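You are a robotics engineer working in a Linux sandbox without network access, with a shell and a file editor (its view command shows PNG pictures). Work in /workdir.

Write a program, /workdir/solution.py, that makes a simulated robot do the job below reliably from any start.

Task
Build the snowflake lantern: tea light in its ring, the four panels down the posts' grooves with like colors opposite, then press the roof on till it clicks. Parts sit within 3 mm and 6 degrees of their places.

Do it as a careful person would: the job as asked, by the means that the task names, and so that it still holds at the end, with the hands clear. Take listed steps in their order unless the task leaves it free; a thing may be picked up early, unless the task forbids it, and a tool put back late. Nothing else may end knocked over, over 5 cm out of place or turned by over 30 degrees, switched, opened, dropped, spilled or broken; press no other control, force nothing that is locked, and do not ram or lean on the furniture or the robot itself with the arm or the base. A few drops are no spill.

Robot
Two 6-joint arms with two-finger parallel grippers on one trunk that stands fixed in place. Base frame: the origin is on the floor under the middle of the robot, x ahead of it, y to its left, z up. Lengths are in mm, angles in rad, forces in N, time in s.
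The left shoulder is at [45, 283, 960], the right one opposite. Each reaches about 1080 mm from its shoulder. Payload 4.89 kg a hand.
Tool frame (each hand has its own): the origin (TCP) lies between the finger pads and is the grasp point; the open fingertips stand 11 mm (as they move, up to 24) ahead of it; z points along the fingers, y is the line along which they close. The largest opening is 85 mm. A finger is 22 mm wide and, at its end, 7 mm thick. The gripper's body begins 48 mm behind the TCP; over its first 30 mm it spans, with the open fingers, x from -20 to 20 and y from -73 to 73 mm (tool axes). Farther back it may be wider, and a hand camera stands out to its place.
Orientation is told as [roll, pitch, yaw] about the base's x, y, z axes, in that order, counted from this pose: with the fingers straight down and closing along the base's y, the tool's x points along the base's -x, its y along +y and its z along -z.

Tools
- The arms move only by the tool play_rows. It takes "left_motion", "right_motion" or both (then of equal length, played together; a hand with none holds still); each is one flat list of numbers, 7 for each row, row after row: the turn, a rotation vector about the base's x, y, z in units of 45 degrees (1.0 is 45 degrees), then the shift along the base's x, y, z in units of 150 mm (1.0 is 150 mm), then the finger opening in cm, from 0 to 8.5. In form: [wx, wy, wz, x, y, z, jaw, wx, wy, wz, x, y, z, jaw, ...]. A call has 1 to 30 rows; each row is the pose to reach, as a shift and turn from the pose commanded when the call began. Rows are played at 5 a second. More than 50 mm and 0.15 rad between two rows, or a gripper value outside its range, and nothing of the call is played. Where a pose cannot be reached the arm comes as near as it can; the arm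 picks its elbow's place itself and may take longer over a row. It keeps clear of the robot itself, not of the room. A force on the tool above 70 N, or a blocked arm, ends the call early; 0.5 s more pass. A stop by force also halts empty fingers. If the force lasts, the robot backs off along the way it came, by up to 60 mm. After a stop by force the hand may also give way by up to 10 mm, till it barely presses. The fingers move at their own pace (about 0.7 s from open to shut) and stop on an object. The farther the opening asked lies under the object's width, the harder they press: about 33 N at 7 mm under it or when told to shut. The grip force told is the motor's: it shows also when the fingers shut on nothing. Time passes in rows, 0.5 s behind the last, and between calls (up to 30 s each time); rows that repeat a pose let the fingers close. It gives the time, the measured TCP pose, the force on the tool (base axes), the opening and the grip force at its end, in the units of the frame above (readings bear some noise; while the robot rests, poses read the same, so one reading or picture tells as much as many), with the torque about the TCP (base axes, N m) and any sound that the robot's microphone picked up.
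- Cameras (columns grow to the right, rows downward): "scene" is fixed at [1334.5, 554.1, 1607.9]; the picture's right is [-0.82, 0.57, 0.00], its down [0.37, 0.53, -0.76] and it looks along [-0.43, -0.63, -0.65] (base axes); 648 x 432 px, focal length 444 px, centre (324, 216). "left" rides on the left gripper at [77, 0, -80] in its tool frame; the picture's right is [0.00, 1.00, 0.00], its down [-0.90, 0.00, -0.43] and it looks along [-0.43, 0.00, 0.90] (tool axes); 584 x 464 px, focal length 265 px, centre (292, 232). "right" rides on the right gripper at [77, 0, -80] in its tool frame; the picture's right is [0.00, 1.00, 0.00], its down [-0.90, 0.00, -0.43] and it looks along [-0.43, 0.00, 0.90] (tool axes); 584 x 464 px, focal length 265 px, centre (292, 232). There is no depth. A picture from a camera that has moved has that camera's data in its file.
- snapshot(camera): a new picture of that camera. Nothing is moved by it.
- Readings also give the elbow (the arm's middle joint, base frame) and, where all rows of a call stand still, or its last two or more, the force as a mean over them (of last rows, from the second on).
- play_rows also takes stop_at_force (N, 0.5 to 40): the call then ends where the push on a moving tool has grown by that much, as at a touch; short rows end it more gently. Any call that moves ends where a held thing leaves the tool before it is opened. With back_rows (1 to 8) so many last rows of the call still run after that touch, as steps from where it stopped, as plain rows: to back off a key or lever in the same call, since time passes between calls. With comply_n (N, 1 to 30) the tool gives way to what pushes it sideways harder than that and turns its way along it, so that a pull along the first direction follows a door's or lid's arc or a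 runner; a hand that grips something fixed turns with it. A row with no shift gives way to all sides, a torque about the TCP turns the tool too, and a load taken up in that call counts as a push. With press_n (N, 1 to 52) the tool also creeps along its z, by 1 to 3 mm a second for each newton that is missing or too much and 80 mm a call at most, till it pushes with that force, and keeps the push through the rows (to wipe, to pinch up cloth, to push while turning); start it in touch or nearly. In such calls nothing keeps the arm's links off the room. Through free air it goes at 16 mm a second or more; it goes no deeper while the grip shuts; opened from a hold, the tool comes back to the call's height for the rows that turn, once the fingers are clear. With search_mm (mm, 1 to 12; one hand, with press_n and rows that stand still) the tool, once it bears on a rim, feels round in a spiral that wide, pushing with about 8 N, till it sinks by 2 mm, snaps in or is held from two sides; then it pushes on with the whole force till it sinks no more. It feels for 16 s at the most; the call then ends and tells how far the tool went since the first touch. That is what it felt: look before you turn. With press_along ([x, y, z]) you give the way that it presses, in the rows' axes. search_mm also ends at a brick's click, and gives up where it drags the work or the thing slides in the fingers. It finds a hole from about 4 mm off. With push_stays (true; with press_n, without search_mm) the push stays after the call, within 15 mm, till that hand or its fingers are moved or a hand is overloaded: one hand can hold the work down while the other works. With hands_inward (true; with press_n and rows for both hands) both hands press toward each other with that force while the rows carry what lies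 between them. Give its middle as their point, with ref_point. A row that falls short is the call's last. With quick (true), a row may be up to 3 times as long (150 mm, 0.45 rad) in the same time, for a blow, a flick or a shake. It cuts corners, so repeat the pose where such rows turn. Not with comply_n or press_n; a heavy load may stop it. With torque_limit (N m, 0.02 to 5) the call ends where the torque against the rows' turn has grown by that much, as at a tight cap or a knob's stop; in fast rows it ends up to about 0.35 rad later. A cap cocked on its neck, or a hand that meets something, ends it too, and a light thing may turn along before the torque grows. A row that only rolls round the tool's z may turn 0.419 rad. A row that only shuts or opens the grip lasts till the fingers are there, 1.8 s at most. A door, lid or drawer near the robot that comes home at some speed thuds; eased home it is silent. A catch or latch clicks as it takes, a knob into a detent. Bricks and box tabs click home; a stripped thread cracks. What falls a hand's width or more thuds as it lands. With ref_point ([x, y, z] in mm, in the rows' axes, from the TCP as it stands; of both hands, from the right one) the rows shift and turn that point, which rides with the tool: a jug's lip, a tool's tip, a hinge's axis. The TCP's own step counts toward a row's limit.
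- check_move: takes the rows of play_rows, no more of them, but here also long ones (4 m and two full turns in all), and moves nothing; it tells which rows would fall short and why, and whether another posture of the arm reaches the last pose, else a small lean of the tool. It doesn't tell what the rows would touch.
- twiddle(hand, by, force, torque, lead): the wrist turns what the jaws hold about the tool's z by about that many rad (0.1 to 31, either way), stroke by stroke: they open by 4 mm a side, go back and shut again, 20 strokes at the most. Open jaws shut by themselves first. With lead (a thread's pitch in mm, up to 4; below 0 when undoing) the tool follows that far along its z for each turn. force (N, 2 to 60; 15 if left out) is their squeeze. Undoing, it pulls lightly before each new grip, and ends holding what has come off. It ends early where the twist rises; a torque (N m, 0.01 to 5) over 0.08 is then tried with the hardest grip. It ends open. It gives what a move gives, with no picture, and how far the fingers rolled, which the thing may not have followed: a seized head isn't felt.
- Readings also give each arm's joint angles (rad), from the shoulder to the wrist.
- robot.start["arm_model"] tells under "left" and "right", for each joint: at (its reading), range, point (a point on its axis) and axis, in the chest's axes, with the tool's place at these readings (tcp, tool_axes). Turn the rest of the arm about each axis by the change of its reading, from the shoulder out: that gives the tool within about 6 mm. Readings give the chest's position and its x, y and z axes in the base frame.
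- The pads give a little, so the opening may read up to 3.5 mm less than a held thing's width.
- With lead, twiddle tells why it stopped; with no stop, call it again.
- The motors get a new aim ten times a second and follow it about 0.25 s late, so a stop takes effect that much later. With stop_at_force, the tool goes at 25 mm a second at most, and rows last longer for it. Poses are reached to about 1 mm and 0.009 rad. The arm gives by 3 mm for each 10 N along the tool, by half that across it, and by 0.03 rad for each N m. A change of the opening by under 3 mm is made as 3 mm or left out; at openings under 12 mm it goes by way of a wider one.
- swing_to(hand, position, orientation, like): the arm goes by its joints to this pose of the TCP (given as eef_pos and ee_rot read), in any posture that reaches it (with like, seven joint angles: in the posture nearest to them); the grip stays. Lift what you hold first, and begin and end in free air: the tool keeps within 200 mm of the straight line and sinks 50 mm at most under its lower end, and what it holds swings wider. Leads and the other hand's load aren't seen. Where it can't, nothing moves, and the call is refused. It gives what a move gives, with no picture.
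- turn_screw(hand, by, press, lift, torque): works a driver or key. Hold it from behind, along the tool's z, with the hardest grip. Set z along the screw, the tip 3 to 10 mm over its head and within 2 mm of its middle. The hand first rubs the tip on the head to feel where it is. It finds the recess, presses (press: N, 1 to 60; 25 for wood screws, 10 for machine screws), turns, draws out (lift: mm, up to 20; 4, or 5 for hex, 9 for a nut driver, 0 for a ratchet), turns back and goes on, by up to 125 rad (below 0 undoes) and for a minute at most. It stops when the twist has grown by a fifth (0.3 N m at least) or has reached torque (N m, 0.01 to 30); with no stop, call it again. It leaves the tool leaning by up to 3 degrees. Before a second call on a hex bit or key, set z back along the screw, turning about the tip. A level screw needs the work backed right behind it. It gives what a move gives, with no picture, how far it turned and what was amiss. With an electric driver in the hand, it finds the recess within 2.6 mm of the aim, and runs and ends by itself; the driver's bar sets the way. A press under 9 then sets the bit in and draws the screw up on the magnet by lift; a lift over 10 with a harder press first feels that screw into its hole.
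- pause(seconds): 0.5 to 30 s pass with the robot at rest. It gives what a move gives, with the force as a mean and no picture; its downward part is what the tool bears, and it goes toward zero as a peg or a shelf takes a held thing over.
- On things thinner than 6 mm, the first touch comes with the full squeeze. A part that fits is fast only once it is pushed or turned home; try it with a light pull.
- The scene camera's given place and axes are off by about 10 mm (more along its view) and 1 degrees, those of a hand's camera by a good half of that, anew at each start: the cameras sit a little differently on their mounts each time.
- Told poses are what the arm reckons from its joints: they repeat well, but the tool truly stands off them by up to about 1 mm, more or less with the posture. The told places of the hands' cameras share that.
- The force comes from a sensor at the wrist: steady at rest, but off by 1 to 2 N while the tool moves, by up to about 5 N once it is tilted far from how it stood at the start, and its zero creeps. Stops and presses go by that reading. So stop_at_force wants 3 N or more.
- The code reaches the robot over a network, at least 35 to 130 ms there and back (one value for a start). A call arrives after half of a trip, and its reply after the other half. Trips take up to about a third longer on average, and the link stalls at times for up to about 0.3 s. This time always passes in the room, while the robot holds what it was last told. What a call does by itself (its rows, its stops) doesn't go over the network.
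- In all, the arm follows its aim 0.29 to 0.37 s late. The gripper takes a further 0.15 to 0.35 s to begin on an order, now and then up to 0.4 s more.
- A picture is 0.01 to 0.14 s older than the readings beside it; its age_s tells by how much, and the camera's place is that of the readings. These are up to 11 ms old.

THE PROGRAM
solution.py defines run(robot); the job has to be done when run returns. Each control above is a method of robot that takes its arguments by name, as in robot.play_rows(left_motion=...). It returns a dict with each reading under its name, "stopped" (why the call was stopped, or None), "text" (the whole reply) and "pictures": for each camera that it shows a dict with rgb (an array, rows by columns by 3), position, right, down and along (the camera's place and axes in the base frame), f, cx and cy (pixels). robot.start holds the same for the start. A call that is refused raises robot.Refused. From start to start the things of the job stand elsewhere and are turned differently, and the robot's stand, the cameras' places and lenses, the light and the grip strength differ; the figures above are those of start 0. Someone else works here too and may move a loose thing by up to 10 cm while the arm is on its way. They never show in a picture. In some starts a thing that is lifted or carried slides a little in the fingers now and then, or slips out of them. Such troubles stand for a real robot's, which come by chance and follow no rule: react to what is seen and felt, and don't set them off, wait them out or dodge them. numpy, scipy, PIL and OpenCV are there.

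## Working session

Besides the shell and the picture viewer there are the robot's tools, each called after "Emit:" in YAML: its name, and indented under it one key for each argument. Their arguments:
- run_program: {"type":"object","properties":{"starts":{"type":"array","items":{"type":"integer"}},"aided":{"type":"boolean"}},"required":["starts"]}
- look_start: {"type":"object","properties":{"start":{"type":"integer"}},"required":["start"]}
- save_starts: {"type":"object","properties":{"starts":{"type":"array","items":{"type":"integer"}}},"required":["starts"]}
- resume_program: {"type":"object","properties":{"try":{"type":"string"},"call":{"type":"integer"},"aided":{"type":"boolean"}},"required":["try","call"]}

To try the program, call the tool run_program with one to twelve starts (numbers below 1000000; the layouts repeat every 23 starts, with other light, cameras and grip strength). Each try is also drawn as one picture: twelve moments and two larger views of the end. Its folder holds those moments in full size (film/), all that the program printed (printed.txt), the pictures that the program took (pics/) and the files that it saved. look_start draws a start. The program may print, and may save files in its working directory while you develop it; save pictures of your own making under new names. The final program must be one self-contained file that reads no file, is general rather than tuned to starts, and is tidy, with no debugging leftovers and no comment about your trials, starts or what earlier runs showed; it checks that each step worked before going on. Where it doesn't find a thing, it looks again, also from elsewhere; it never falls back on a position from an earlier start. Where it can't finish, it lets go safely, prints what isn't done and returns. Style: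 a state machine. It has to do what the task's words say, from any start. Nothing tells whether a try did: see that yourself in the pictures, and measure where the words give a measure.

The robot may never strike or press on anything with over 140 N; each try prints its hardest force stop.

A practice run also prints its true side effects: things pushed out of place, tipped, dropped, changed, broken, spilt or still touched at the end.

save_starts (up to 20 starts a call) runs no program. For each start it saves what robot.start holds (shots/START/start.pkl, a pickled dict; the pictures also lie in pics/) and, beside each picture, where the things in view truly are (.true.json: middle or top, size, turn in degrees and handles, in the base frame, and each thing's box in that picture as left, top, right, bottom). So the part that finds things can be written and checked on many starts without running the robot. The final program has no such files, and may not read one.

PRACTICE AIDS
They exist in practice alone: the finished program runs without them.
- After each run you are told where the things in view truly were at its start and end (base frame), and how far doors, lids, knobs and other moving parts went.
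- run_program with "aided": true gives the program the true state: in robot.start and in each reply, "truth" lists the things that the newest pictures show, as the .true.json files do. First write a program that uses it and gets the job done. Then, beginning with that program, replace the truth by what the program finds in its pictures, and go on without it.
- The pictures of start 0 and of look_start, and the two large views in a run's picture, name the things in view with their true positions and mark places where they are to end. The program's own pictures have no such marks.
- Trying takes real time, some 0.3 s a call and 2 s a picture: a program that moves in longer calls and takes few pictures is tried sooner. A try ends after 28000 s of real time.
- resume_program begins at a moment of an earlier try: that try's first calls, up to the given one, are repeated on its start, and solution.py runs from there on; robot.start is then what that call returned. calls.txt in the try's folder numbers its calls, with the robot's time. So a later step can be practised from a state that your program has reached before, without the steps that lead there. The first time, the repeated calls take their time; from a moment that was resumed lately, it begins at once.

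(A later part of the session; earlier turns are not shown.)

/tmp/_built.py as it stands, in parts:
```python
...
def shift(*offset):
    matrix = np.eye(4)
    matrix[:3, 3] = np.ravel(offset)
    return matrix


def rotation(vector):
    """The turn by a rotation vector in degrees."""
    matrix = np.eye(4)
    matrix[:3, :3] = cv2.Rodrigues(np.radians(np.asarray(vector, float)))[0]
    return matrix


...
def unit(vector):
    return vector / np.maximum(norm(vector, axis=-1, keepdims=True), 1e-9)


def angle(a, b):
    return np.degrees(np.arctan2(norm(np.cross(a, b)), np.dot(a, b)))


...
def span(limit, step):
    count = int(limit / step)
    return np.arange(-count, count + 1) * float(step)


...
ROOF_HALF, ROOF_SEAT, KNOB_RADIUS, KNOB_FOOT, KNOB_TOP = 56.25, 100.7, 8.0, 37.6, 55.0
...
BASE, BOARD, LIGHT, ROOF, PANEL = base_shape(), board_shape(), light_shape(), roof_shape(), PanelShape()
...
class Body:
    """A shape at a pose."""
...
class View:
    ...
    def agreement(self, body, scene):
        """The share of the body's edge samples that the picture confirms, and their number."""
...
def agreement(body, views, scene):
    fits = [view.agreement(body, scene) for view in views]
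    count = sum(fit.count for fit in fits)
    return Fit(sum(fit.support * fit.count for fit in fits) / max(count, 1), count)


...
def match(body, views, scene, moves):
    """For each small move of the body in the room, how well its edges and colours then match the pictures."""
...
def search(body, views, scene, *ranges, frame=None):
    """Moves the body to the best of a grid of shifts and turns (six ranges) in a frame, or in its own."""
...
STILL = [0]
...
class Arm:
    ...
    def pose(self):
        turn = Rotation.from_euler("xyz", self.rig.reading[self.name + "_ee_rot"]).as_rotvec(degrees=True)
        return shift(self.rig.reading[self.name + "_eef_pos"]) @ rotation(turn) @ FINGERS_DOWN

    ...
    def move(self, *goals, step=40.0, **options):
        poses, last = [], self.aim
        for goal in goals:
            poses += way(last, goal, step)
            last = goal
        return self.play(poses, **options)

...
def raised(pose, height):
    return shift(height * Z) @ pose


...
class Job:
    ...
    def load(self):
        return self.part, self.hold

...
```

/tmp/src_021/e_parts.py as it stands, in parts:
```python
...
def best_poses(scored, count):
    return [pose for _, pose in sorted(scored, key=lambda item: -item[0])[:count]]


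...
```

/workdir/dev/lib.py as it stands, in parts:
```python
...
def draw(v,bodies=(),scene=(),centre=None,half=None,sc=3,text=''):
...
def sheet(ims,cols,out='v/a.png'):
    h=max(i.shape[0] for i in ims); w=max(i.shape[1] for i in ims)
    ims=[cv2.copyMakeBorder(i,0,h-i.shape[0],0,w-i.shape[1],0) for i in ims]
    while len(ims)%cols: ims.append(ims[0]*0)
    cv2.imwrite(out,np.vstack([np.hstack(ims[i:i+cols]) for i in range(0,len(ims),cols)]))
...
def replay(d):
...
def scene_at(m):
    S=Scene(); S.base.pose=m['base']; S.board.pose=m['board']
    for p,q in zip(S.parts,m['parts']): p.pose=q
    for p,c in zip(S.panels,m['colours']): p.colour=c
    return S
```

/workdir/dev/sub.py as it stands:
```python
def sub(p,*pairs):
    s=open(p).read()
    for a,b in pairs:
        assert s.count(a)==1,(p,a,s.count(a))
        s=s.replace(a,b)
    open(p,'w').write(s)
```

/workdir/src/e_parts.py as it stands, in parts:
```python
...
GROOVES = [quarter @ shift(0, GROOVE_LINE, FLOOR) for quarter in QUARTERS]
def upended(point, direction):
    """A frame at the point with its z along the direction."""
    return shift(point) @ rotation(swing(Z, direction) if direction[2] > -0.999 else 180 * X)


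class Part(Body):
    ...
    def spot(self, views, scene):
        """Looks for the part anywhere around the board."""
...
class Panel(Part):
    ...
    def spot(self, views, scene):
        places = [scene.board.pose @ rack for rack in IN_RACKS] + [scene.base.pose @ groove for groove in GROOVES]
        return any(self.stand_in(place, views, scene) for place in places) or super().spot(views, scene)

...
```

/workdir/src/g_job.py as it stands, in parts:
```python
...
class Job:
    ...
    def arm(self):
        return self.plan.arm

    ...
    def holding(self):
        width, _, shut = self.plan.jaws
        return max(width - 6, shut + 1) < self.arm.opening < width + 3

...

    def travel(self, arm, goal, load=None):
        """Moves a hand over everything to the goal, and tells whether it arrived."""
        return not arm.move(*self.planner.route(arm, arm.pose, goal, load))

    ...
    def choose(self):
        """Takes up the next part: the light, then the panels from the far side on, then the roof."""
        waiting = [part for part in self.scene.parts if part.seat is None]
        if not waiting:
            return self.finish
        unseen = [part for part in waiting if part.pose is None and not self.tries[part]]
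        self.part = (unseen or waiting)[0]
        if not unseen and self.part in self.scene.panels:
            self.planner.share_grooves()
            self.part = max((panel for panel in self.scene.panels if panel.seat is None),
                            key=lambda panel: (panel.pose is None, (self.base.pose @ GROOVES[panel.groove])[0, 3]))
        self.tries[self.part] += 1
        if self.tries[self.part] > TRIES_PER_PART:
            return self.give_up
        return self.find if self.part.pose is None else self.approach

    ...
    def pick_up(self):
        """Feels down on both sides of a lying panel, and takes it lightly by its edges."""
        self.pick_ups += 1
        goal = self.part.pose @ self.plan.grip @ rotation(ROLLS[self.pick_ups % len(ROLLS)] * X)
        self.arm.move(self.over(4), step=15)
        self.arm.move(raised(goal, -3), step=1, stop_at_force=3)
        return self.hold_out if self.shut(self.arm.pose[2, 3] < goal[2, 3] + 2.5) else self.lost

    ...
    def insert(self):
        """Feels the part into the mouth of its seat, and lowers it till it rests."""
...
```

```bash
cd /workdir && cat src/e_parts.py
```

```text
# ---------------------------------------------------------------- the parts

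Grip = namedtuple("Grip", "cost pose")
Jaws = namedtuple("Jaws", "width open shut")  # what the fingers hold, and the openings before and while they do
EDGEWISE = Jaws(2 * PANEL_HALF, 2 * PANEL_HALF + 6, 2 * PANEL_HALF - 2)
HEADROOM, HOVER = 20.0, 4.0
QUARTERS = [rotation(90 * k * Z) for k in range(4)]
GROOVES = [quarter @ shift(0, GROOVE_LINE, FLOOR) for quarter in QUARTERS]


def upended(point, direction):
    """A frame at the point with its z along the direction."""
    return shift(point) @ rotation(swing(Z, direction) if direction[2] > -0.999 else 180 * X)


class Part(Body):
    """A thing to be built in. Its pose is None while it is carried, or its place is unknown.

    Seats are told in the base's frame, rests in the board's, grips as tool poses in the part's frame.
    Each kind has its jaws, the height of its seat's mouth, and the slack that it has for sliding in the fingers.
    """

    face = Z  # the line along which it shows best
    purity, held_doubts, held_spins = 0.5, [2, 2, 2, 1.5, 1.5, 3], STILL

    def __init__(self, shape, name):
        super().__init__(shape, None)
        self.name, self.seat = name, None
        self.last = None  # the pose that it had before its place became unknown

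    @property
    def centre(self):
        return carry(self.pose, self.middle)

    @property
    def headroom(self):
        """How far over other things it is carried."""
        return max(HEADROOM, self.slack)

    def forget(self):
        self.last, self.pose = self.pose, None

    def in_sight(self, views, scene):
        return agreement(self, views, scene).count >= 20

    def confirmed(self, views, scene):
        """Whether the pictures show the part's edges and colours at its pose."""
        fit, shares = agreement(self, views, scene), colour_shares(self, views, scene)
        needed = 0.35 if shares.get("pale", 0) > 0.9 and shares.get("panel", 0) > 0.9 else 0.55
        return fit.count >= 20 and fit.support > needed and all(share > self.purity for share in shares.values())

    def refit(self, views, scene, leeway):
        """Corrects the pose by about so many mm; it stays as it was if the pictures do not show the part there."""
        before = self.pose
        if leeway > 1:
            search(self, views, scene, *[span(leeway, 1)] * 3, STILL, STILL, STILL)
        adjust([self], views, scene, {self: doubt(leeway, 1.5 * leeway)})
        if not self.confirmed(views, scene):
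            self.pose = before
        return self.pose is not before

    def spot(self, views, scene):
        """Looks for the part anywhere around the board."""
        self.pose = None
        for view in views:
            for pose in self.guesses(view, scene):
                self.pose = pose
                self.close_in(view, views, scene)
                if self.refit(views, scene, 3) and self.identify(views, scene):
                    return True
                self.pose = None
        return False

    def close_in(self, view, views, scene):
        """Finds the distance and the tilt that one picture left open."""
        search(self, views, scene, span(2, 2), span(2, 2), span(24, 2), STILL, STILL, STILL,
               frame=upended(self.centre, unit(view.eye - self.centre)))
        search(self, views, scene, *[span(2, 2)] * 3, *self.tilts, frame=self.pose @ shift(self.middle))

    def find_in_hand(self, views, scene, pads, hold):
        """Fits the part and the cameras to the pictures; it may have slid and turned between the pads."""
        flat = upended(carry(pads, 10 * Z), unit(Z - pads[2, 1] * pads[:3, 1]))
        flat = flat @ rotation(heading((inv(flat) @ pads)[:3, 0]) * Z)
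        near = span(3, 1), STILL, span(3, 1), STILL, span(3, 1), STILL
        far = span(12, 2), STILL, span(self.slack, 2), STILL, span(21, 3), STILL
        scored = []
        for grids in ([near], [far, near]):
            self.pose = pads @ hold
            for grid in grids:
                search(self, views, scene, *grid, frame=flat)
            search(self, views, scene, *[STILL] * 5, self.held_spins)
            adjust([self], views, scene, {self: self.held_doubts}, (3, 2, 1.5))
            colours = np.prod(list(colour_shares(self, views, scene).values()))
            scored.append((agreement(self, views, scene).support + colours - 0.05 * len(grids), self.pose))
        self.pose = best_poses(scored, 1)[0]
        doubts = {self: self.held_doubts, **{view: doubt(1, 0.2) for view in views}}
        adjust([scene.base, self], views, scene, doubts, (2.5, 2, 1.5, 1.5))
        return self.confirmed(views, scene)

    def identify(self, views, scene):
        """Whether all the colours that mark the part are in sight."""
        return len(colour_shares(self, views, scene)) == len(self.shape.paint)

    def patches(self, view, colour, scene, smallest, largest):
        found = view.blobs(colour, scene.board.pose[2, 3] + self.middle[2], smallest, largest)
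        return [point for point in found if scene.includes(point)]

    def error(self, seat):
        """How far (mm) and by how much (degrees) the part is off a seat."""
        return gap(seat @ shift(self.middle), self.pose @ shift(self.middle))

    def note_seat(self, base):
        """Notes the seat in which the part lies, if it lies in one."""
        fitting = [seat for seat in self.all_seats if np.less(self.error(base.pose @ seat), (3, 5)).all()]
        self.seat = fitting[0] if fitting else None

    def aligned(self, pose):
        """The part's pose, told as near to that one as its symmetry allows."""
        return self.pose

    def settled(self, hold, grip):
        """Its pose in the tool's frame, as far as the pads allow that one."""
        return hold

    def edge_grips(self):
        return []

    def seats(self, grip):
        return self.all_seats

    def rests(self, grip):
        """Where it can be put down for a new grip."""
        return [shift(x, y, 0) @ placed(seat, 0)
                for x in (-55, 0, 55) for y in (-240, -180, -120) for seat in self.seats(grip)]


class Light(Part):
    middle, tilts = np.array([0, 0, 23.0]), (span(15, 5), span(15, 5), STILL)
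    jaws, mouth, slack = Jaws(37.0, 50.0, 0.0), RING_TOP, 10.0
    all_seats = [shift(FLOOR * Z) @ quarter for quarter in QUARTERS]
    AXES = [Z] + [rotation(turn * Z)[:3, :3] @ rotation(tilt * Y)[:3, 2]
                  for tilt, step in ((22, 60), (90, 20)) for turn in range(0, 360, step)]

    def __init__(self):
        super().__init__(LIGHT, "tea light")

    def guesses(self, view, scene):
        scored = []
        for flame in self.patches(view, "yellow", scene, 2.5, 15):
            if view.shows("cream", flame + circle(9, -7, 12)).mean() < 0.4 or not view.sees(flame[None], scene, self):
                continue
            for axis in self.AXES:
                body = Body(LIGHT, upended(flame, axis) @ shift(-self.middle))
                score = search(body, [view], scene, span(3, 1), span(3, 1), span(20, 20), STILL, STILL, STILL,
                               frame=upended(flame, unit(view.eye - flame)))
                scored.append((score, body.pose))
        return best_poses(scored, 4)

    def error(self, seat):
        return gap(seat @ shift(8 * Z), self.pose @ shift(8 * Z))[0], angle(seat[:3, 2], self.pose[:3, 2])

    def aligned(self, pose):
        return self.pose @ rotation(heading((inv(self.pose) @ pose)[:3, 0]) * Z)

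    def grips(self):
        """The fingertips stay high enough on its wall to leave room for the ring."""
        return [Grip(abs(lean) / 8, tool_pose([0, 0, 6.3 + 0.1 * abs(lean)], yaw, lean)
                     @ shift(-fingertips(self.jaws.width) * Z))
                for yaw in range(0, 360, 15) for lean in range(-10, 46, 5)]

    def seats(self, grip):
        """The fingers close toward the gaps between the posts."""
        return [seat @ rotation(-heading(grip[:3, 1]) * Z) for seat in self.all_seats]


class Roof(Part):
    middle, tilts = np.array([0, 0, 20.0]), (span(9, 3), span(9, 3), STILL)
    jaws, mouth, slack = Jaws(2 * KNOB_RADIUS, 36.0, 0.0), POST_TOP, 16.0
    all_seats = [shift(ROOF_SEAT * Z) @ quarter for quarter in QUARTERS]
    held_spins = span(10, 1)

    def __init__(self):
        super().__init__(ROOF, "roof")

    def guesses(self, view, scene):
        scored = []
        for patch in self.patches(view, "yellow", scene, 40, 170):
            body = Body(ROOF, shift(patch - self.middle))
            score = search(body, [view], scene, span(33, 3), span(33, 3), STILL, STILL, STILL, span(45, 3))
            scored.append((score, body.pose))
        return best_poses(scored, 2)

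    def grips(self):
        return [Grip(lean / 6, tool_pose([0, 0, KNOB_FOOT + 2 + 0.15 * lean], yaw, lean)
                     @ shift(-fingertips(self.jaws.width) * Z))
                for yaw in range(0, 360, 15) for lean in range(0, 36, 5)]


class Panel(Part):
    middle, tilts = PANEL.MIDDLE, (span(12, 3), span(4, 2), span(12, 3))
    jaws, mouth, slack = Jaws(2.0, 24.0, 0.0), POST_TOP, 44.0
    all_seats = [groove @ turn for groove in GROOVES for turn in QUARTERS[::2]]
    face, purity, held_doubts = Y, 0.7, [4, 0.7, 4, 0.15, 4, 0.15]

    def __init__(self):
        super().__init__(PANEL, "panel")
        self.colour = self.groove = None

    def stand_in(self, place, views, scene):
        """Looks for the panel in a rack or a pair of grooves."""
        self.pose = place
        search(self, views, scene, span(8, 1), span(2, 1), span(2, 2), span(3, 1.5), STILL, STILL)
        if not (self.refit(views, scene, 1) and self.identify(views, scene)):
            self.pose = None
        return self.pose is not None

    def spot(self, views, scene):
        places = [scene.board.pose @ rack for rack in IN_RACKS] + [scene.base.pose @ groove for groove in GROOVES]
        return any(self.stand_in(place, views, scene) for place in places) or super().spot(views, scene)

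    def guesses(self, view, scene):
        """Distance and slant follow from the size and the squash of a snowflake in the picture."""
        sheets = binary_fill_holes(binary_dilation(view.colours["panel"], iterations=2))
        holes = binary_erosion(sheets, iterations=4) & view.colours["pale"]
        labels, count = label(binary_dilation(holes, iterations=2))
        scored = []
        for rays in (view.rays(np.argwhere(holes & (labels == k + 1))[:, ::-1]) for k in range(count)):
            if len(rays) < 150:
                continue
            sight = upended(view.eye, unit(rays.mean(0)))
            if any(norm(carry(inv(sight), other.centre)[:2]) < 20 for other in self.fellows(scene)):
                continue
            (narrow, wide), axes = np.linalg.eigh(np.cov((rays @ sight[:3, :2]).T))
            flake = sight @ shift(PANEL.FLAKE_SPREAD / np.sqrt(wide) * Z)
            slant = np.degrees(np.arccos(np.sqrt(narrow / wide))) * np.r_[axes[:, 1], 0]
            for side in (1, -1) if scene.includes(flake[:3, 3]) else ():
                for spin in (0, 60, 120):
                    frame = flake @ rotation(side * slant) @ rotation(90 * X) @ rotation(spin * Y)
                    body = Body(PANEL, frame @ shift(-self.middle))
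                    score = search(body, [view], [], *[span(2, 2)] * 3, STILL, span(30, 3), STILL, frame=frame)
                    scored.append((score, self.upright(body.pose)))
        return best_poses(scored, 6)

    def fellows(self, scene):
        return [other for other in scene.without(self) if other.shape is PANEL]

    def upright(self, pose):
        """The same place, with the higher end counted as the top."""
        return pose @ shift(self.middle) @ rotation(180 * Y * (pose[2, 2] < 0)) @ shift(-self.middle)

    def identify(self, views, scene):
        """Makes sure that it is not another panel, and notes its colour."""
        taken = any(norm(other.centre - self.centre) < 15 for other in self.fellows(scene))
        if taken or not super().identify(views, scene):
            return False
        ground = [(view, dict(view.paint(self, scene)).get("panel", np.empty((0, 3)))) for view in views]
        self.colour = max(("red", "green"), key=lambda name: sum(view.shows(name, at).sum() for view, at in ground))
        self.name = self.colour + " panel"
        return True

    def note_seat(self, base):
        super().note_seat(base)
        if self.seat is not None:
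            self.groove = int(np.argmin([gap(self.seat, groove)[0] for groove in GROOVES]))

    def settled(self, hold, grip):
        """It lies flat between the pads."""
        return twist(untwist(hold @ grip) * [1, 0, 1, 0, 1, 0]) @ inv(grip)

    def grips(self):
        """A deep grip is surer; the fingers cross the top edge near its middle."""
        return [Grip(lean / 10 + extra, shift(0, 0, PANEL_HEIGHT - depth) @ rotation(yaw * Z)
                     @ tool_pose(lean * (depth - 10) / 80 * X, 0, lean))
                for depth, extra in ((20, 0), (8, 2)) for yaw in (0, 180) for lean in range(0, 36, 5)]

    def edge_grips(self):
        """For a panel that lies: the fingertips take its long edges. Their corners reach lower than their ends."""
        grips = []
        for (lean, cost), roll in itertools.product(((20, 0), (10, 0.5), (30, 0.5), (-10, 2), (0, 4)), span(8, 4)):
            height = 11 * np.sin(np.radians(abs(lean))) - PANEL_HALF * np.sin(np.radians(abs(roll))) - 1
            tool = rotation(roll * Y) @ tool_pose([0, 0, 0], 90, lean) @ shift(-fingertips(EDGEWISE.open) * Z)
            grips += [Grip(cost + abs(roll) + abs(along) / 20,
                           shift(self.middle) @ rotation(face * X) @ end @ shift(0, along, height) @ tool)
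                      for face in (90, -90) for end in QUARTERS[::2] for along in range(-30, 31 + min(lean, 0), 10)]
        return grips

    def seats(self, grip):
        return [GROOVES[self.groove] @ turn for turn in QUARTERS[::2]]

    def rests(self, grip):
        return [rack @ turn for rack in IN_RACKS for turn in QUARTERS[::2]]


class Scene:
    """What is known of the things on the table. Iterating gives the bodies whose place is known."""

    def __init__(self):
        self.base, self.board = Body(BASE, None), Body(BOARD, None)
        self.light, self.panels, self.roof = Light(), [Panel() for _ in RACKS], Roof()
        self.parts = [self.light, *self.panels, self.roof]

    def __iter__(self):
        bodies = self.base, self.board, Body(RACK_BARS, self.board.pose), *self.parts
        return (body for body in bodies if body.pose is not None)

    def without(self, part):
        return [body for body in self if body is not part]

    @property
    def top(self):
        return max(carry(body.pose, body.shape.corners)[:, 2].max() for body in self)

    def includes(self, point):
        """Whether the point is on or around the board."""
        return (np.abs(carry(inv(self.board.pose), point) - 50 * Z) < [*BOARD_HALF + 200, 120]).all()

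    def follow_base(self, views):
        """Fits the base, with what is built in, and the cameras to the pictures; tells whether it was found."""
        base, before = self.base, self.base.pose
        for reach, step, turn in ((0, 1, 0), (8, 1, 3), (120, 3, 24)):
            search(base, views, self, span(reach, step), span(reach, step), STILL, STILL, STILL, span(turn, 3))
            doubts = {base: [3, 3, 0.1, 0.02, 0.02, 2], **{view: doubt(1, 0.2) for view in views}}
            adjust([base], views, self, doubts, (3, 2.5, 2, 1.5))
            fit = agreement(base, views, self)
            if fit.support > 0.6 and fit.count >= 30:
                for part in self.parts:
                    if part.seat is not None:
                        part.pose = base.pose @ part.seat
                return True
            base.pose = before
        return False
```

```bash
cd /workdir && ls runs | tail -25; cat dev/rec.py; cat dev/stats.py
```

```text
021_start151
021_start152
021_start153
021_start154
022_start155
022_start156
022_start157
022_start158
023_start158
024_start158
025_start158
026_start155
026_start158
026_start159
026_start160
026_start161
026_start162
027_start163
027_start164
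027_start165
027_start166
027_start167
027_start168
027_start169
027_start170


# ---- development recorder
import pickle as _pk, time as _time
np.set_printoptions(precision=1,suppress=True,linewidth=200)
_T=open('trace.txt','w')
def _p(*a): print(*a,file=_T,flush=True)
class _Rec:
    def __init__(s, robot):
        s._r=robot; s.start=robot.start; s.Refused=robot.Refused; s.log=[('start',{},robot.start)]; s.t=0; s.truth=robot.start.get('truth')
    def __getattr__(s,n):
        f=getattr(s._r,n)
        def call(**kw):
            try: r=f(**kw)
            except s.Refused as e:
                s.log.append((n,kw,('refused',str(e)))); _p('  REFUSED',n,e); raise
            s.t=r.get('t') or s.t
            q=dict(r); q['pictures']={c:{**p,'rgb':cv2.imencode('.png',np.asarray(p['rgb']))[1]} for c,p in (r.get('pictures') or {}).items()}
            s.log.append((n,kw,q))
            if 'out of reach' in r.get('text',''): _p('     [call %d]'%(len(s.log)-1),[v for k,v in r.items() if 'out of reach' in k])
            if r.get('stopped') or r.get('heard'): _p('     [call %d] %s | %s'%(len(s.log)-1,str(r.get('stopped'))[:90],r.get('heard')))
            return r
        return call
_S=[]
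def _where(p): return (p.name,None if p.pose is None else (p.centre.round(),round(angle(Z,p.pose[:3,2]))))
def _mark(self,name):
    rec=self.rig.robot
    rec.marks.append((len(rec.log),name,{'base':self.base.pose,'board':self.scene.board.pose,'parts':[p.pose for p in self.scene.parts],'seats':[p.seat for p in self.scene.parts],'hold':self.hold,'plan':self.plan and (self.plan.arm.name,self.plan.grip,self.plan.seat),'part':self.part and self.scene.parts.index(self.part),'mounts':{a.name:a.mount for a in self.arms},'whites':{a.name:a.white for a in self.arms},'colours':[p.colour for p in self.scene.panels]}))
def _wrap(name,state):
    f=getattr(Job,name)
    def g(self,*a,**k):
        rec=self.rig.robot
        if state:
            _S.append(name); _p('%s #%d t=%.0f %s'%(name.upper(),len(rec.log),rec.t,self.part.name if self.part else ''))
        if name=='measure': _mark(self,'pre_measure')
        r=f(self,*a,**k)
        _mark(self,name)
        if name=='calibrate' and self.base.pose is not None: _p('   base',untwist(self.base.pose),[(untwist(a.mount),(a.white*100).round()) for a in self.arms],len(self.sightings))
        if name=='take_stock': _p('  ',[_where(p) for p in self.scene.parts])
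        if name in('find','inspect'): _p('  ',_where(self.part),'seated' if self.part.seat is not None else '')
        if name=='approach' and self.plan: _p('   plan',self.plan.arm.name,'c%.1f'%self.plan.cost,'lean%.0f'%angle(self.plan.grip[:3,2],-Z),'z%.0f'%self.plan.grip[2,3],'final' if self.plan.final else 'rest',None if self.plan.seat is None else self.plan.seat[:2,3],_where(self.part))
        if name in('grasp','pick_up','hold_out','take_over'): _p('   width %.1f force'%self.arm.opening,self.arm.force)
        if name=='measure': _p('   measure',r,'hold-plan',untwist(self.plan.grip@self.hold),'base',untwist(self.base.pose)[[0,1,5]])
        if name=='steer': _p('   steer',r,'#%d off %.2f'%(len(rec.log),self.offset(a[0])),untwist(inv(self.seat)@self.arm.pose@self.hold))
        if name=='lower': _p('   lower %.1f'%a[0],r,'h=%.1f'%self.height,self.arm.force)
        if name=='travel' and not r: _p('   travel fell short',a[0].name,gap(a[0].pose,a[1]))
        if name=='watch': _p('   eye',carry(inv(self.base.pose)@self.helper.pose,CAMERA),'w %.1f'%self.arm.opening)
        if name=='release': _p('   seat',self.part.seat is not None,None if self.part.pose is None else untwist(inv(self.seat)@self.part.pose))
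        return r
    setattr(Job,name,g)
for _n in 'survey calibrate take_stock choose find inspect approach grasp pick_up hold_out take_over put_back transport watch align insert back_off press release lost finish give_up'.split(): _wrap(_n,True)
for _n in 'measure steer lower travel'.split(): _wrap(_n,False)
def _cf(self,views,scene,_f=Part.confirmed):
    r=_f(self,views,scene); _p('      conf',self.name,r,' '.join('%.2f/%d'%v.agreement(self,scene) for v in views[:4]),{c:round(float(s[0]),2) for c,s in colour_shares(self,views,scene).items()}); return r
Part.confirmed=_cf
def _fb(self,views,_f=Scene.follow_base):
    r=_f(self,views); _p('      base',r,'%.2f/%d'%agreement(self.base,views,self)); return r
Scene.follow_base=_fb
_run=run
def run(robot):
    rec=_Rec(robot); rec.marks=[]
    try: _run(rec)
    finally:
        _pk.dump(rec.log,open('log.pkl','wb')); _pk.dump(rec.marks,open('marks.pkl','wb'))
        print('t=%.0f calls=%d'%(rec.t,len(rec.log)),{k:_S.count(k) for k in ('find','approach','back_off','lost','pick_up','put_back') if _S.count(k)})
import sys,re,glob,numpy as np
for d in sorted(glob.glob('runs/%s_*'%sys.argv[1]),key=lambda d:int(d.split('start')[1])):
    out=[];state='';first=None;b0=None
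    for l in open(d+'/trace.txt'):
        m=re.match(r'([A-Z_]+) #(\d+) t=(\d+) ?(.*)',l)
        if m:
            state,k,part=m[1],m[2],m[4][:1]
            if state in('BACK_OFF','LOST','FIND','PUT_DOWN','GIVE_UP'): out.append('%s%s#%s'%(state.lower(),part.upper(),k))
        m=re.match(r'\s+measure (\w+) hold-plan \[(.*?)\] base \[(.*?)\]',l)
        if m:
            h=np.array(m[2].split(),float); b=np.array(m[3].split(),float)
            if b0 is None: b0=b
            if m[1]=='False': out.append('nomeas#'+k)
            elif np.abs(h[:3]).max()>3.5 or np.abs(h[3:]).max()>2.5:
                if first!=k: out.append('%s#%s%s'%(part,k,h.round().astype(int).tolist()))
                first=k
        if 'seat False' in l: out.append('unseated#'+k)
        if 'left the tool' in l: out.append('SLIP')
    print(d[5:],'base moved',None if b0 is None else (b-b0).round(1),' '.join(out)[:330])
```

```bash
cd /workdir && d=$(ls -d runs/027*169*); grep -n -i -E "pick_up|hold_out|lost|take_over|stopped" $d/trace.txt | head -60
```

```text
31:     [call 40] stopped in row 13 (right hand): the force on the tool changed by as much as was asked; the | None
45:LOST #58 t=117 red panel
81:     [call 88] stopped in row 11 (right hand): the force on the tool changed by as much as was asked; the | None
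95:LOST #106 t=210 green panel
116:PICK_UP #117 t=236 green panel
118:HOLD_OUT #121 t=247 green panel
120:TAKE_OVER #124 t=254 green panel
137:     [call 146] stopped in row 5 (right hand): the force on the tool changed by as much as was asked; the  | None
163:     [call 171] stopped in row 11 (left hand): the force on the tool changed by as much as was asked; the  | None
192:PICK_UP #188 t=374 red panel
194:HOLD_OUT #191 t=382 red panel
195:     [call 191] stopped in row 5 (left hand): the held thing left the tool; the commanded pose is now the  | None
197:LOST #192 t=384 red panel
217:PICK_UP #203 t=404 red panel
219:HOLD_OUT #206 t=412 red panel
220:     [call 206] stopped in row 5 (left hand): the held thing left the tool; the commanded pose is now the  | None
222:LOST #207 t=414 red panel
242:PICK_UP #218 t=433 red panel
244:HOLD_OUT #221 t=442 red panel
245:     [call 222] stopped in row 4 (left hand): the held thing left the tool; the commanded pose is now the  | None
247:LOST #223 t=446 red panel
267:PICK_UP #234 t=464 red panel
269:HOLD_OUT #237 t=473 red panel
270:     [call 238] stopped in row 4 (left hand): the held thing left the tool; the commanded pose is now the  | thud
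272:LOST #239 t=476 red panel
292:PICK_UP #250 t=495 red panel
294:HOLD_OUT #253 t=504 red panel
296:TAKE_OVER #256 t=511 red panel
317:     [call 287] stopped in row 12 (right hand): the force on the tool changed by as much as was asked; the | None
347:     [call 325] stopped in row 5 (right hand): the force on the tool changed by as much as was asked; the  | None
```

```bash
cd /workdir && d=$(ls -d runs/027*169*); sed -n 160,300p $d/trace.txt | grep -v conf | cut -c1-200; python3 - <<E
import pickle,numpy as np
log=pickle.load(open('$d/log.pkl','rb'))
for i in (117,118,119,120,121,122,188,189,190,191,203,204,205,206,218,219,220,221,222,250,251,252,253,254):
    n,kw,r=log[i]
    a='left' if 'left_motion' in kw else 'right'
    m=np.array(kw.get(a+'_motion',[0]*7)).reshape(-1,7)
    print(i,n,a,len(m),{k:v for k,v in kw.items() if 'motion' not in k},r.get(a+'_eef_pos'),r.get(a+'_ee_rot'),r.get(a+'_grip_width'),r.get(a+'_grip_force'),r.get(a+'_force'))
E
```

```text
INSERT #169 t=332 green panel
   lower 88.0 False h=88.1 [0.5 0.3 0.1]
   lower 5.0 False h=4.4 [0.2 0.6 0.1]
     [call 171] stopped in row 11 (left hand): the force on the tool changed by as much as was asked; the  | None
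   lower -5.0 True h=0.1 [0.6 0.6 0.9]
RELEASE #172 t=344 green panel
      base True 0.92/413
   seat True [-0.  -0.   0.5  0.  -0.3  0. ]
CHOOSE #178 t=356 green panel
APPROACH #178 t=356 red panel
   plan left c0.4 lean110 z43 rest None ('red panel', None)
CHOOSE #180 t=360 red panel
FIND #180 t=360 red panel
   ('red panel', (array([758., 152., 818.]), 72)) 
INSPECT #182 t=365 red panel
   ('red panel', (array([758., 151., 816.]), 72)) 
CHOOSE #186 t=372 red panel
APPROACH #186 t=372 red panel
   plan left c0.7 lean110 z53 rest None ('red panel', (array([758., 151., 817.]), 72))
PICK_UP #188 t=374 red panel
   width 75.9 force [1.3 0.3 0.5]
HOLD_OUT #191 t=382 red panel
     [call 191] stopped in row 5 (left hand): the held thing left the tool; the commanded pose is now the  | None
   width 74.4 force [1.2 0.9 0.9]
LOST #192 t=384 red panel
CHOOSE #195 t=391 red panel
FIND #195 t=391 red panel
   ('red panel', (array([760., 150., 818.]), 71)) 
INSPECT #197 t=395 red panel
   ('red panel', (array([760., 149., 817.]), 71)) 
CHOOSE #201 t=401 red panel
APPROACH #201 t=401 red panel
   plan left c0.7 lean110 z53 rest None ('red panel', (array([759., 149., 817.]), 71))
PICK_UP #203 t=404 red panel
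   width 75.9 force [1.1 0.7 0.9]
HOLD_OUT #206 t=412 red panel
     [call 206] stopped in row 5 (left hand): the held thing left the tool; the commanded pose is now the  | None
   width 74.4 force [1.2 1.3 0.5]
LOST #207 t=414 red panel
CHOOSE #210 t=421 red panel
FIND #210 t=421 red panel
   ('red panel', (array([764., 150., 819.]), 71)) 
INSPECT #212 t=424 red panel
   ('red panel', (array([764., 150., 818.]), 71)) 
CHOOSE #216 t=431 red panel
APPROACH #216 t=431 red panel
   plan left c0.8 lean110 z43 rest None ('red panel', (array([763., 149., 818.]), 71))
PICK_UP #218 t=433 red panel
   width 75.9 force [0.1 0.6 3.1]
HOLD_OUT #221 t=442 red panel
     [call 222] stopped in row 4 (left hand): the held thing left the tool; the commanded pose is now the  | None
   width 74.4 force [1.1 0.7 0.9]
LOST #223 t=446 red panel
CHOOSE #226 t=452 red panel
FIND #226 t=452 red panel
   ('red panel', (array([767., 148., 820.]), 71)) 
INSPECT #228 t=456 red panel
   ('red panel', (array([767., 148., 819.]), 71)) 
CHOOSE #232 t=462 red panel
APPROACH #232 t=462 red panel
   plan left c0.3 lean110 z43 rest None ('red panel', (array([767., 148., 820.]), 71))
PICK_UP #234 t=464 red panel
   width 75.9 force [0.9 1.5 1. ]
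HOLD_OUT #237 t=473 red panel
     [call 238] stopped in row 4 (left hand): the held thing left the tool; the commanded pose is now the  | thud
   width 74.4 force [0.9 1.  0.6]
LOST #239 t=476 red panel
CHOOSE #242 t=483 red panel
FIND #242 t=483 red panel
   ('red panel', (array([769., 145., 821.]), 71)) 
INSPECT #244 t=486 red panel
   ('red panel', (array([769., 145., 820.]), 71)) 
CHOOSE #248 t=493 red panel
APPROACH #248 t=493 red panel
   plan left c0.2 lean110 z43 rest None ('red panel', (array([769., 145., 820.]), 71))
PICK_UP #250 t=495 red panel
   width 75.9 force [1.6 0.8 1.3]
HOLD_OUT #253 t=504 red panel
   width 75.9 force [ 2.   2.5 -3.8]
TAKE_OVER #256 t=511 red panel
   width 2.1 force [0.4 1.1 0.8]
TRANSPORT #267 t=529 red panel
WATCH #270 t=536 red panel
117 play_rows left 2 {} [769.5, 64.0, 861.8] [0.113, -0.677, -0.112] 82.4 0.0 [1.9, 1.1, 1.6]
118 play_rows left 30 {'stop_at_force': 3} [769.9, 65.4, 832.3] [0.113, -0.677, -0.114] 82.4 0.6 [1.5, 1.1, 1.7]
119 play_rows left 3 {'stop_at_force': 3} [768.8, 66.3, 830.1] [0.112, -0.677, -0.112] 82.4 0.1 [1.7, 1.6, 4.2]
120 play_rows left 1 {} [767.6, 64.9, 831.6] [0.108, -0.684, -0.114] 75.9 5.2 [-1.8, -0.8, 6.0]
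121 play_rows left 5 {} [768.8, 66.5, 853.3] [0.115, -0.681, -0.115] 75.9 4.4 [1.3, 1.3, 0.8]
122 play_rows left 4 {} [769.6, 66.1, 985.7] [0.115, -0.681, -0.115] 75.9 4.1 [1.4, 1.2, 0.4]
188 play_rows left 2 {} [758.5, 150.4, 852.6] [0.009, -0.669, -0.032] 82.4 0.0 [1.4, 0.5, 1.2]
189 play_rows left 24 {'stop_at_force': 3} [759.2, 150.3, 829.7] [0.003, -0.665, -0.035] 82.4 0.1 [1.4, 0.4, 0.7]
190 play_rows left 1 {} [759.2, 150.2, 829.7] [0.003, -0.665, -0.035] 75.9 4.5 [1.3, 0.3, 0.5]
191 play_rows left 5 {} [758.8, 150.4, 852.6] [0.003, -0.665, -0.035] 74.4 0.1 [1.2, 0.9, 0.9]
203 play_rows left 2 {} [761.1, 148.7, 853.6] [0.005, -0.675, -0.032] 82.4 0.1 [0.9, 1.2, 0.7]
204 play_rows left 25 {'stop_at_force': 3} [760.4, 148.1, 829.0] [0.03, -0.681, -0.039] 82.4 0.0 [1.0, 1.1, 0.8]
205 play_rows left 1 {} [760.5, 148.1, 829.0] [0.03, -0.681, -0.039] 75.9 5.4 [1.1, 0.7, 0.9]
206 play_rows left 5 {} [760.6, 148.5, 852.7] [0.03, -0.681, -0.039] 74.4 0.0 [1.2, 1.3, 0.5]
218 play_rows left 2 {} [754.9, 149.3, 854.9] [0.009, -0.69, -0.022] 82.4 0.1 [1.4, 1.2, 1.1]
219 play_rows left 28 {'stop_at_force': 3} [755.0, 149.6, 827.6] [0.009, -0.69, -0.022] 82.4 0.0 [1.1, 1.1, 1.4]
220 play_rows left 1 {} [754.6, 149.3, 828.2] [0.007, -0.69, -0.021] 75.9 4.3 [0.1, 0.6, 3.1]
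221 play_rows left 5 {} [754.6, 149.5, 851.2] [0.009, -0.69, -0.023] 75.9 4.7 [0.7, 1.2, 0.4]
222 play_rows left 4 {} [754.4, 149.5, 986.6] [0.009, -0.69, -0.023] 74.4 0.2 [1.1, 0.7, 0.9]
250 play_rows left 2 {} [760.7, 144.9, 856.3] [-0.008, -0.683, 0.004] 82.4 0.1 [0.9, 0.5, 0.9]
251 play_rows left 28 {'stop_at_force': 3} [761.0, 144.6, 828.9] [0.002, -0.681, 0.005] 82.4 0.0 [1.3, 0.7, 0.9]
252 play_rows left 1 {} [761.0, 144.5, 828.9] [0.002, -0.681, 0.014] 75.9 5.0 [1.6, 0.8, 1.3]
253 play_rows left 5 {} [760.9, 144.6, 852.9] [0.002, -0.681, 0.014] 75.9 5.3 [1.2, 0.6, 0.5]
254 play_rows left 4 {} [760.9, 144.6, 985.9] [0.002, -0.681, 0.014] 75.9 5.4 [1.7, 0.9, 0.7]
```

```bash
cd /workdir && cat dev/t_lost.py; cat dev/lib.py | head -80; cat dev/resume.py; python3 - <<'E'
import glob,re,collections,numpy as np
W=collections.defaultdict(list)
for d in glob.glob('runs/0[12]*_start*/trace.txt'):
    st=None
    for l in open(d):
        m=re.match(r'([A-Z_]+) #(\d+) t=(\d+) ?(.*)',l)
        if m: st,part=m[1],m[4].split()[-1] if m[4] else ''
        m=re.match(r'\s+width ([\d.]+)',l) or re.search(r' w ([\d.]+)$',l)
        if m: W[part,st].append(float(m[1]))
for k,v in W.items(): print(k,len(v),np.percentile(v,[0,1,5,50,95,99,100]).round(1))
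E
```

```text
import sys; sys.path.insert(0,'dev')
from lib import *
# for every search that ended with a confirmed pose: which of its pictures show the part, and whether spot finds it
def cases(pattern):
    for d in sorted(glob.glob('runs/'+pattern)):
        log,marks,views=replay(d); k0=None
        for i,(k,name,m) in enumerate(marks):
            if name=='lost': k0=k
            if name=='inspect' and k0 and m['parts'][m['part']] is not None:
                yield d[5:],m,[v for v in views if k0<=v.i<k]; k0=None
if __name__=='__main__':
  ims=[]; tot=[0,0]
  for d,m,vs in cases(sys.argv[1]):
    S=scene_at(m); p=S.parts[m['part']]; true=p.pose; out=''
    for v in vs:
        p.pose=true; paint=dict(v.paint(p,S)); n=sum(len(x) for x in paint.values()); full=sum(len(x) for x in p.shape.paint.values()); c=p.centre
        ok=p.spot([v],S); e=ok and norm(p.centre-c)
        out+=' %d:%.0f%%%s'%(v.i,100*n/full,'' if not ok else '+' if e<8 else 'WRONG%.0f'%e)
        if ok and e>20: ims.append(draw(v,[p],S,p.centre,70,2,'W %s %d'%(d,v.i))); print(agreement(p,[v],S),colour_shares(p,[v],S))
        if n/full>0.55:
            tot[0]+=1; tot[1]+=ok
            if not ok: p.pose=true; ims.append(draw(v,[p],S,c,70,2,'%s %d'%(d,v.i)))
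    p.pose=true; print(d,p.name,carry(inv(S.board.pose),p.centre).round(),'tilt %.0f'%angle(Z,true[:3,2]),out)
  print(tot); sheet(ims[:20],5)
import glob,pickle,sys,time,json,os
_src=''.join(open(f).read() for f in sorted(glob.glob('/workdir/src/*.py')))
open('/tmp/_built.py','w').write(_src)
exec(compile(_src,'/tmp/_built.py','exec'))
np.set_printoptions(precision=2,suppress=True,linewidth=170)
def load(d):
    log=pickle.load(open(d+'/log.pkl','rb'))
    for n,kw,r in log:
        if isinstance(r,dict):
            for p in r['pictures'].values():
                if p['rgb'].ndim<3: p['rgb']=cv2.imdecode(p['rgb'],1)
    return log
def pose_of(r,name):
    turn=Rotation.from_euler("xyz",r[name+"_ee_rot"]).as_rotvec(degrees=True)
    return shift(r[name+"_eef_pos"])@rotation(turn)@FINGERS_DOWN
def views_of(log,mounts=None):
    out=[];last=None
    for i,(n,kw,r) in enumerate(log):
        if not isinstance(r,dict): continue
        if 'left_eef_pos' in r: last=r
        if n=='snapshot':
            c=kw['camera']
            hands=[Body(hand_shape(round(last[a+'_grip_width']),a!=c),pose_of(last,a)) for a in('left','right')]
            v=View(r['pictures'][c],(mounts or {}).get(c,np.eye(4)),DAYLIGHT,hands,None); v.cam=c; v.i=i; v.reading=last; v.truth=r.get('truth'); v.raw=r['pictures'][c]['rgb']
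            out.append(v)
    return out
def draw(v,bodies=(),scene=(),centre=None,half=None,sc=3,text=''):
    im=np.clip(v.rgb,0,255).astype(np.uint8)[...,::-1]
    x0=y0=0
    if centre is not None:
        c=v.project(np.asarray(centre,float)); x0,y0=int(c[0]-half),int(c[1]-half)
        im=cv2.warpAffine(im,np.float32([[1,0,-x0],[0,1,-y0]]),(2*half,2*half))
    im=cv2.resize(im,None,fx=sc,fy=sc,interpolation=cv2.INTER_CUBIC)
    for b in bodies:
        _,px,nr,st=v.features(b,scene)
        if len(px):
            off,s=v.find_edges(px,nr,1.5,st)
            for p,o,k in zip(px,off,s):
                q=((p-[x0,y0]+0.5)*sc-0.5)
                cv2.circle(im,(int(q[0]*16),int(q[1]*16)),14,(255,255,0) if abs(o)<0.8 and k>0 else (255,0,255),-1,cv2.LINE_AA,4)
    cv2.putText(im,text,(3,14),0,0.45,(0,255,255),1)
    return im
def sheet(ims,cols,out='v/a.png'):
    h=max(i.shape[0] for i in ims); w=max(i.shape[1] for i in ims)
    ims=[cv2.copyMakeBorder(i,0,h-i.shape[0],0,w-i.shape[1],0) for i in ims]
    while len(ims)%cols: ims.append(ims[0]*0)
    cv2.imwrite(out,np.vstack([np.hstack(ims[i:i+cols]) for i in range(0,len(ims),cols)]))
DATA=sorted(glob.glob('/workdir/runs/00[78]_*'),key=lambda d:int(d.split('start')[1]))
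def truth(log,name):
    return [t for t in log[0][2]['truth'] if name in t['name']]
def replay(d):
    log=load(d); marks=pickle.load(open(d+'/marks.pkl','rb'))
    mounts=[m for m in marks if m[1]=='calibrate'][0][2]['mounts']
    views=views_of(log,mounts); k,_,m=[m for m in marks if m[1]=='calibrate'][0]
    for c in mounts:
        hs=[v.read(v.hue,v.project(carry(m['base'],WHITE_FLOOR))) for v in views if v.i<k and v.cam==c]
        for v in views:
            if v.cam==c and hs: v.colours=v.masks(np.median(np.vstack(hs),0))
    return log,marks,views
def scene_at(m):
    S=Scene(); S.base.pose=m['base']; S.board.pose=m['board']
    for p,q in zip(S.parts,m['parts']): p.pose=q
    for p,c in zip(S.panels,m['colours']): p.colour=c
    return S
# resume.py RUN_startN call [extra.py] : dev build that restores the job's state as it was after that call
import sys,pickle,base64,glob
d,K=sys.argv[1],int(sys.argv[2])
log=pickle.load(open('/workdir/runs/%s/log.pkl'%d,'rb')); marks=pickle.load(open('/workdir/runs/%s/marks.pkl'%d,'rb'))
m=[m for m in marks if m[0]>=K+1 and m[1] in ('inspect','take_stock','release','lost','choose')][0]; print('state after',m[0]-1,m[1])
start={k:v for k,v in log[0][2].items() if k!='pictures'}
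for n,kw,r in log[:K+1]:
    if isinstance(r,dict) and 'left_eef_pos' in r: start.update({k:v for k,v in r.items() if k!='pictures'})
blob=base64.b64encode(pickle.dumps((start,m[2]))).decode()
src=''.join(open(f).read() for f in sorted(glob.glob('/workdir/src/*.py')))+open('/workdir/dev/rec.py').read()
src+='''
import base64
_START,_M=_pk.loads(base64.b64decode(%r))
def _first(job): return job.choose
def _run(rec):
    rec.start={**_START,'pictures':{}}; rec.log[0]=('start',{},rec.start)
    job=Job(rec); S=job.scene; S.base.pose=_M['base']; S.board.pose=_M['board']
    for p,q,s in zip(S.parts,_M['parts'],_M['seats']):
        p.pose=q
        if s is not None: p.pose=S.base.pose@s; p.note_seat(S.base)
    for p,c in zip(S.panels,_M['colours']): p.colour=c; p.name=c+' panel'
    for a in job.arms: a.mount=_M['mounts'][a.name]; a.white=_M.get('whites',{}).get(a.name,DAYLIGHT)
    job.part=S.parts[_M['part'] or 0]; _mark(job,'calibrate')
    job.survey=lambda: _first(job)
    job.run()
'''%blob
for f in sys.argv[3:]: src+=open(f).read()
open('/workdir/solution.py','w').write(src)
('light', 'GRASP') 102 [36.3 36.3 36.3 36.8 36.9 37.1 37.2]
('light', 'TRANSPORT') 37 [36.3 36.3 36.3 36.8 36.9 36.9 36.9]
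('panel', 'GRASP') 330 [0.  1.9 1.9 2.  2.2 2.4 6.7]
('panel', 'TRANSPORT') 112 [0.  0.2 1.9 2.  2.1 2.2 4. ]
('roof', 'GRASP') 72 [15.5 15.5 15.5 15.9 16.1 16.1 16.1]
('roof', 'TRANSPORT') 24 [15.5 15.5 15.6 15.9 16.1 16.1 16.1]
('light', 'WATCH') 52 [36.3 36.3 36.3 36.7 36.9 37.1 37.2]
('panel', 'WATCH') 189 [1.9 1.9 1.9 2.  2.1 2.9 2.9]
('panel', 'PICK_UP') 52 [72.8 72.8 74.3 75.9 76.  76.3 76.4]
('panel', 'HOLD_OUT') 40 [74.4 74.4 74.4 76.  76.  76.3 76.4]
('panel', 'TAKE_OVER') 36 [ 1.9  1.9  1.9  2.   2.2 50.2 76. ]
('roof', 'WATCH') 42 [15.5 15.5 15.5 15.9 16.1 16.1 16.1]
```

```bash
cd /workdir && d=$(ls -d runs/027*168*); grep -v -E "conf|base |steer|lower|measure" $d/trace.txt | cut -c1-150 | awk 'NR>20' | grep -v -E "^(ALIGN|INSERT|BACK_OFF|WATCH)|eye|stopped in row" | head -120
```

```text
GRASP #50 t=106 red panel
   width 1.9 force [0.2 0.6 0.3]
     [call 57] None | thud
DROP #59 t=0 red panel 25.509117460276503
LOST #59 t=120 red panel
CHOOSE #62 t=127 red panel
FIND #62 t=127 red panel
   ('red panel', (array([804., 163., 853.]), 15)) 
INSPECT #66 t=136 red panel
   ('red panel', (array([804., 163., 855.]), 17)) 
CHOOSE #70 t=143 red panel
APPROACH #70 t=143 green panel
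   plan right c9.3 lean30 z74 final [41. -0.] ('green panel', (array([794., 114., 857.]), 2))
GRASP #73 t=155 green panel
   width 6.7 force [5.1 2.6 3.8]
LOST #77 t=166 green panel
CHOOSE #80 t=174 green panel
FIND #80 t=174 green panel
   ('green panel', (array([792., 115., 856.]), 4)) 
INSPECT #82 t=179 green panel
   ('green panel', (array([792., 114., 856.]), 4)) 
CHOOSE #87 t=189 green panel
APPROACH #87 t=189 green panel
   plan left c9.1 lean30 z74 final [41. -0.] ('green panel', (array([792., 114., 856.]), 4))
GRASP #90 t=202 green panel
   width 4.5 force [-0.4  0.3  0.8]
TRANSPORT #94 t=209 green panel
PUT_BACK #255 t=361 green panel
TRANSPORT #258 t=367 green panel
RELEASE #310 t=433 green panel
   seat False None
CHOOSE #315 t=440 green panel
FIND #315 t=440 green panel
   ('red panel', (array([784., 198., 825.]), 71)) 
INSPECT #317 t=444 red panel
   ('red panel', (array([785., 198., 825.]), 70)) 
CHOOSE #321 t=450 red panel
APPROACH #321 t=450 green panel
   plan left c5.3 lean30 z74 final [41. -0.] ('green panel', (array([883., 222., 856.]), 3))
GRASP #323 t=456 green panel
   width 1.9 force [-3.6  1.   0.9]
TRANSPORT #327 t=462 green panel
RELEASE #342 t=489 green panel
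   seat True [-0.   0.2  0.3  0.1  0.2 -0.1]
CHOOSE #348 t=500 green panel
APPROACH #348 t=500 red panel
   plan left c0.8 lean5 z74 final [ 0. 41.] ('red panel', (array([883., 114., 856.]), 3))
GRASP #350 t=505 red panel
   width 1.9 force [-1.3  0.5  0.4]
TRANSPORT #354 t=511 red panel
RELEASE #373 t=544 red panel
   seat True [-0.   0.1  0.1  0.   0.1 -0.3]
CHOOSE #379 t=556 red panel
APPROACH #379 t=556 red panel
   plan right c0.8 lean5 z74 final [ -0. -41.] ('red panel', None)
CHOOSE #381 t=560 red panel
FIND #381 t=560 red panel
   ('green panel', (array([736., 118., 809.]), 78)) 
INSPECT #384 t=568 green panel
   ('green panel', (array([737., 117., 810.]), 78)) 
CHOOSE #388 t=577 green panel
APPROACH #388 t=577 red panel
   plan left c2.5 lean110 z73 rest None ('red panel', (array([785., 198., 825.]), 71))
PICK_UP #390 t=581 red panel
   width 76.0 force [-0.4 -1.3  2.3]
HOLD_OUT #393 t=588 red panel
   width 76.0 force [ 0.4 -0.3  0.4]
TAKE_OVER #396 t=595 red panel
   width 1.9 force [0.7 2.6 2.2]
TRANSPORT #407 t=616 red panel
RELEASE #436 t=653 red panel
   seat True [ 0.   0.   0.  -0.  -0.3 -0.5]
CHOOSE #442 t=665 red panel
APPROACH #442 t=665 green panel
   plan left c0.6 lean110 z43 rest None ('green panel', (array([736., 117., 809.]), 78))
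PICK_UP #444 t=669 green panel
   width 76.0 force [-0.1 -1.  -0.4]
HOLD_OUT #447 t=678 green panel
   width 76.0 force [0.2 0.1 0.4]
TAKE_OVER #450 t=685 green panel
   width 1.9 force [0.7 2.5 2. ]
TRANSPORT #461 t=703 green panel
RELEASE #474 t=728 green panel
   seat True [ 0.   1.1  0.5  0.6 -0.1  0.3]
CHOOSE #480 t=739 green panel
APPROACH #480 t=739 roof
   plan right c1.5 lean5 z64 final [0. 0.] ('roof', (array([ 928., -179.,  829.]), 0))
GRASP #482 t=744 roof
   width 16.0 force [ 0.2 -0.1  0.2]
DROP #491 t=0 roof 50.70934768717456
LOST #491 t=756 roof
CHOOSE #494 t=763 roof
FIND #494 t=763 roof
   ('roof', None) 
CHOOSE #531 t=850 roof
FIND #531 t=850 roof
   ('roof', None) 
CHOOSE #569 t=932 roof
FIND #569 t=932 roof
   ('roof', None) 
CHOOSE #607 t=1014 roof
FIND #607 t=1014 roof
   ('roof', None) 
CHOOSE #647 t=1104 roof
GIVE_UP #647 t=1104 roof
```

```bash
cd /workdir && cp -r src /tmp/src_027 && python3 - <<'E'
import sys; sys.path.insert(0,'dev')
from sub import sub
sub('src/g_job.py',
("< self.arm.opening < width + 3","< self.arm.opening < width + 1.5"),
("""            self.part = max((panel for panel in self.scene.panels if panel.seat is None),
                            key=lambda panel: (panel.pose is None, (self.base.pose @ GROOVES[panel.groove])[0, 3]))
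""","""            self.part = max((panel for panel in self.scene.panels if panel.seat is None), key=self.urgency)
"""),
('''    def travel(self, arm, goal, load=None):''','''    def urgency(self, panel):
        """Stray panels come first, then those for the far grooves. One that keeps failing waits for the others."""
        stray = panel.pose is None or angle(panel.pose[:3, 2], Z) > 8
        return -(self.tries[panel] // 4), panel.pose is None, stray, (self.base.pose @ GROOVES[panel.groove])[0, 3]

    def travel(self, arm, goal, load=None):'''),
('''        """Takes up the next part: the light, then the panels from the far side on, then the roof."""''','''        """Takes up the next part: the light, then the panels, then the roof."""'''),
("self.arm.move(raised(goal, -3), step=1, stop_at_force=3)","self.arm.move(raised(goal, -8), step=1, stop_at_force=3)"),
)
sub('src/e_parts.py',
('''        scored = []
        for patch in self.patches(view, "yellow", scene, 40, 170):
            body = Body(ROOF, shift(patch - self.middle))
            score = search(body, [view], scene, span(33, 3), span(33, 3), STILL, STILL, STILL, span(45, 3))
            scored.append((score, body.pose))
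        return best_poses(scored, 2)
''','''        """First as it stands on the board, then as it leans on something."""
        patches = self.patches(view, "yellow", scene, 40, 170)
        for axes, step, count in (([Z], 3, 2), (tilted((20, 45), (40, 30)), 5, 4)):
            scored = []
            for patch, axis in itertools.product(patches, axes):
                sight = unit(view.eye - patch)
                middle = patch + sight * ROOF_HALF * norm(axis[:2]) / sight[2]
                body = Body(ROOF, upended(middle, axis) @ shift(-self.middle))
                score = search(body, [view], scene, *[span(33, step)] * 2, STILL, STILL, STILL, span(45, step))
                scored.append((score, body.pose))
            yield from best_poses(scored, count)
'''),
('''    AXES = [Z] + [rotation(turn * Z)[:3, :3] @ rotation(tilt * Y)[:3, 2]
                  for tilt, step in ((22, 60), (90, 20)) for turn in range(0, 360, step)]
''',''),
("for axis in self.AXES:","for axis in [Z, *tilted((22, 60), (90, 20))]:"),
('''class Part(Body):''','''def tilted(*cones):
    """Directions all round the vertical, for pairs of a tilt and a step."""
    return [(rotation(turn * Z) @ rotation(tilt * Y))[:3, 2] for tilt, step in cones for turn in range(0, 360, step)]


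class Part(Body):'''),
)
E
cat > dev/t_roof.py <<'E'
import sys; sys.path.insert(0,'dev')
from lib import *
d='runs/027_start168'
log,marks,views=replay(d)
m=[m for m in marks if m[1]=='lost'][-1][2]
S=scene_at(m); p=S.roof; ims=[]
for v in [v for v in views if 494<v.i<540]:
    t=time.process_time(); ok=p.spot([v],S)
    print(v.i,ok,'%.1fs'%(time.process_time()-t),len(p.patches(v,'yellow',S,40,170)),ok and (p.centre,angle(Z,p.pose[:3,2]),agreement(p,[v],S)))
    ims.append(draw(v,[p] if ok else [],S,S.base.pose[:3,3]+50*Z,150,1,str(v.i)))
sheet(ims[:18],6)
E
python3 dev/t_roof.py
```

```text
495 False 1.0s 1 False
497 False 1.1s 1 False
499 False 0.8s 1 False
502 True 0.8s 1 (array([910.4 , -96.07, 851.99]), np.float64(36.01487286389045), Fit(support=0.5833333333333334, count=72))
504 True 0.2s 1 (array([ 878.38, -173.81,  829.4 ]), np.float64(5.346034710925322), Fit(support=0.5555555555555556, count=99))
507 False 0.7s 1 False
509 False 0.8s 1 False
512 False 0.9s 1 False
514 False 0.8s 1 False
516 False 0.8s 1 False
518 True 0.5s 1 (array([ 898.18, -114.13,  859.63]), np.float64(46.65710692944388), Fit(support=0.6444444444444445, count=45))
521 False 0.7s 1 False
524 False 0.0s 0 False
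526 False 0.5s 1 False
528 False 0.7s 1 False
530 False 0.0s 0 False
533 False 0.9s 1 False
535 False 0.9s 1 False
538 False 0.9s 1 False
```

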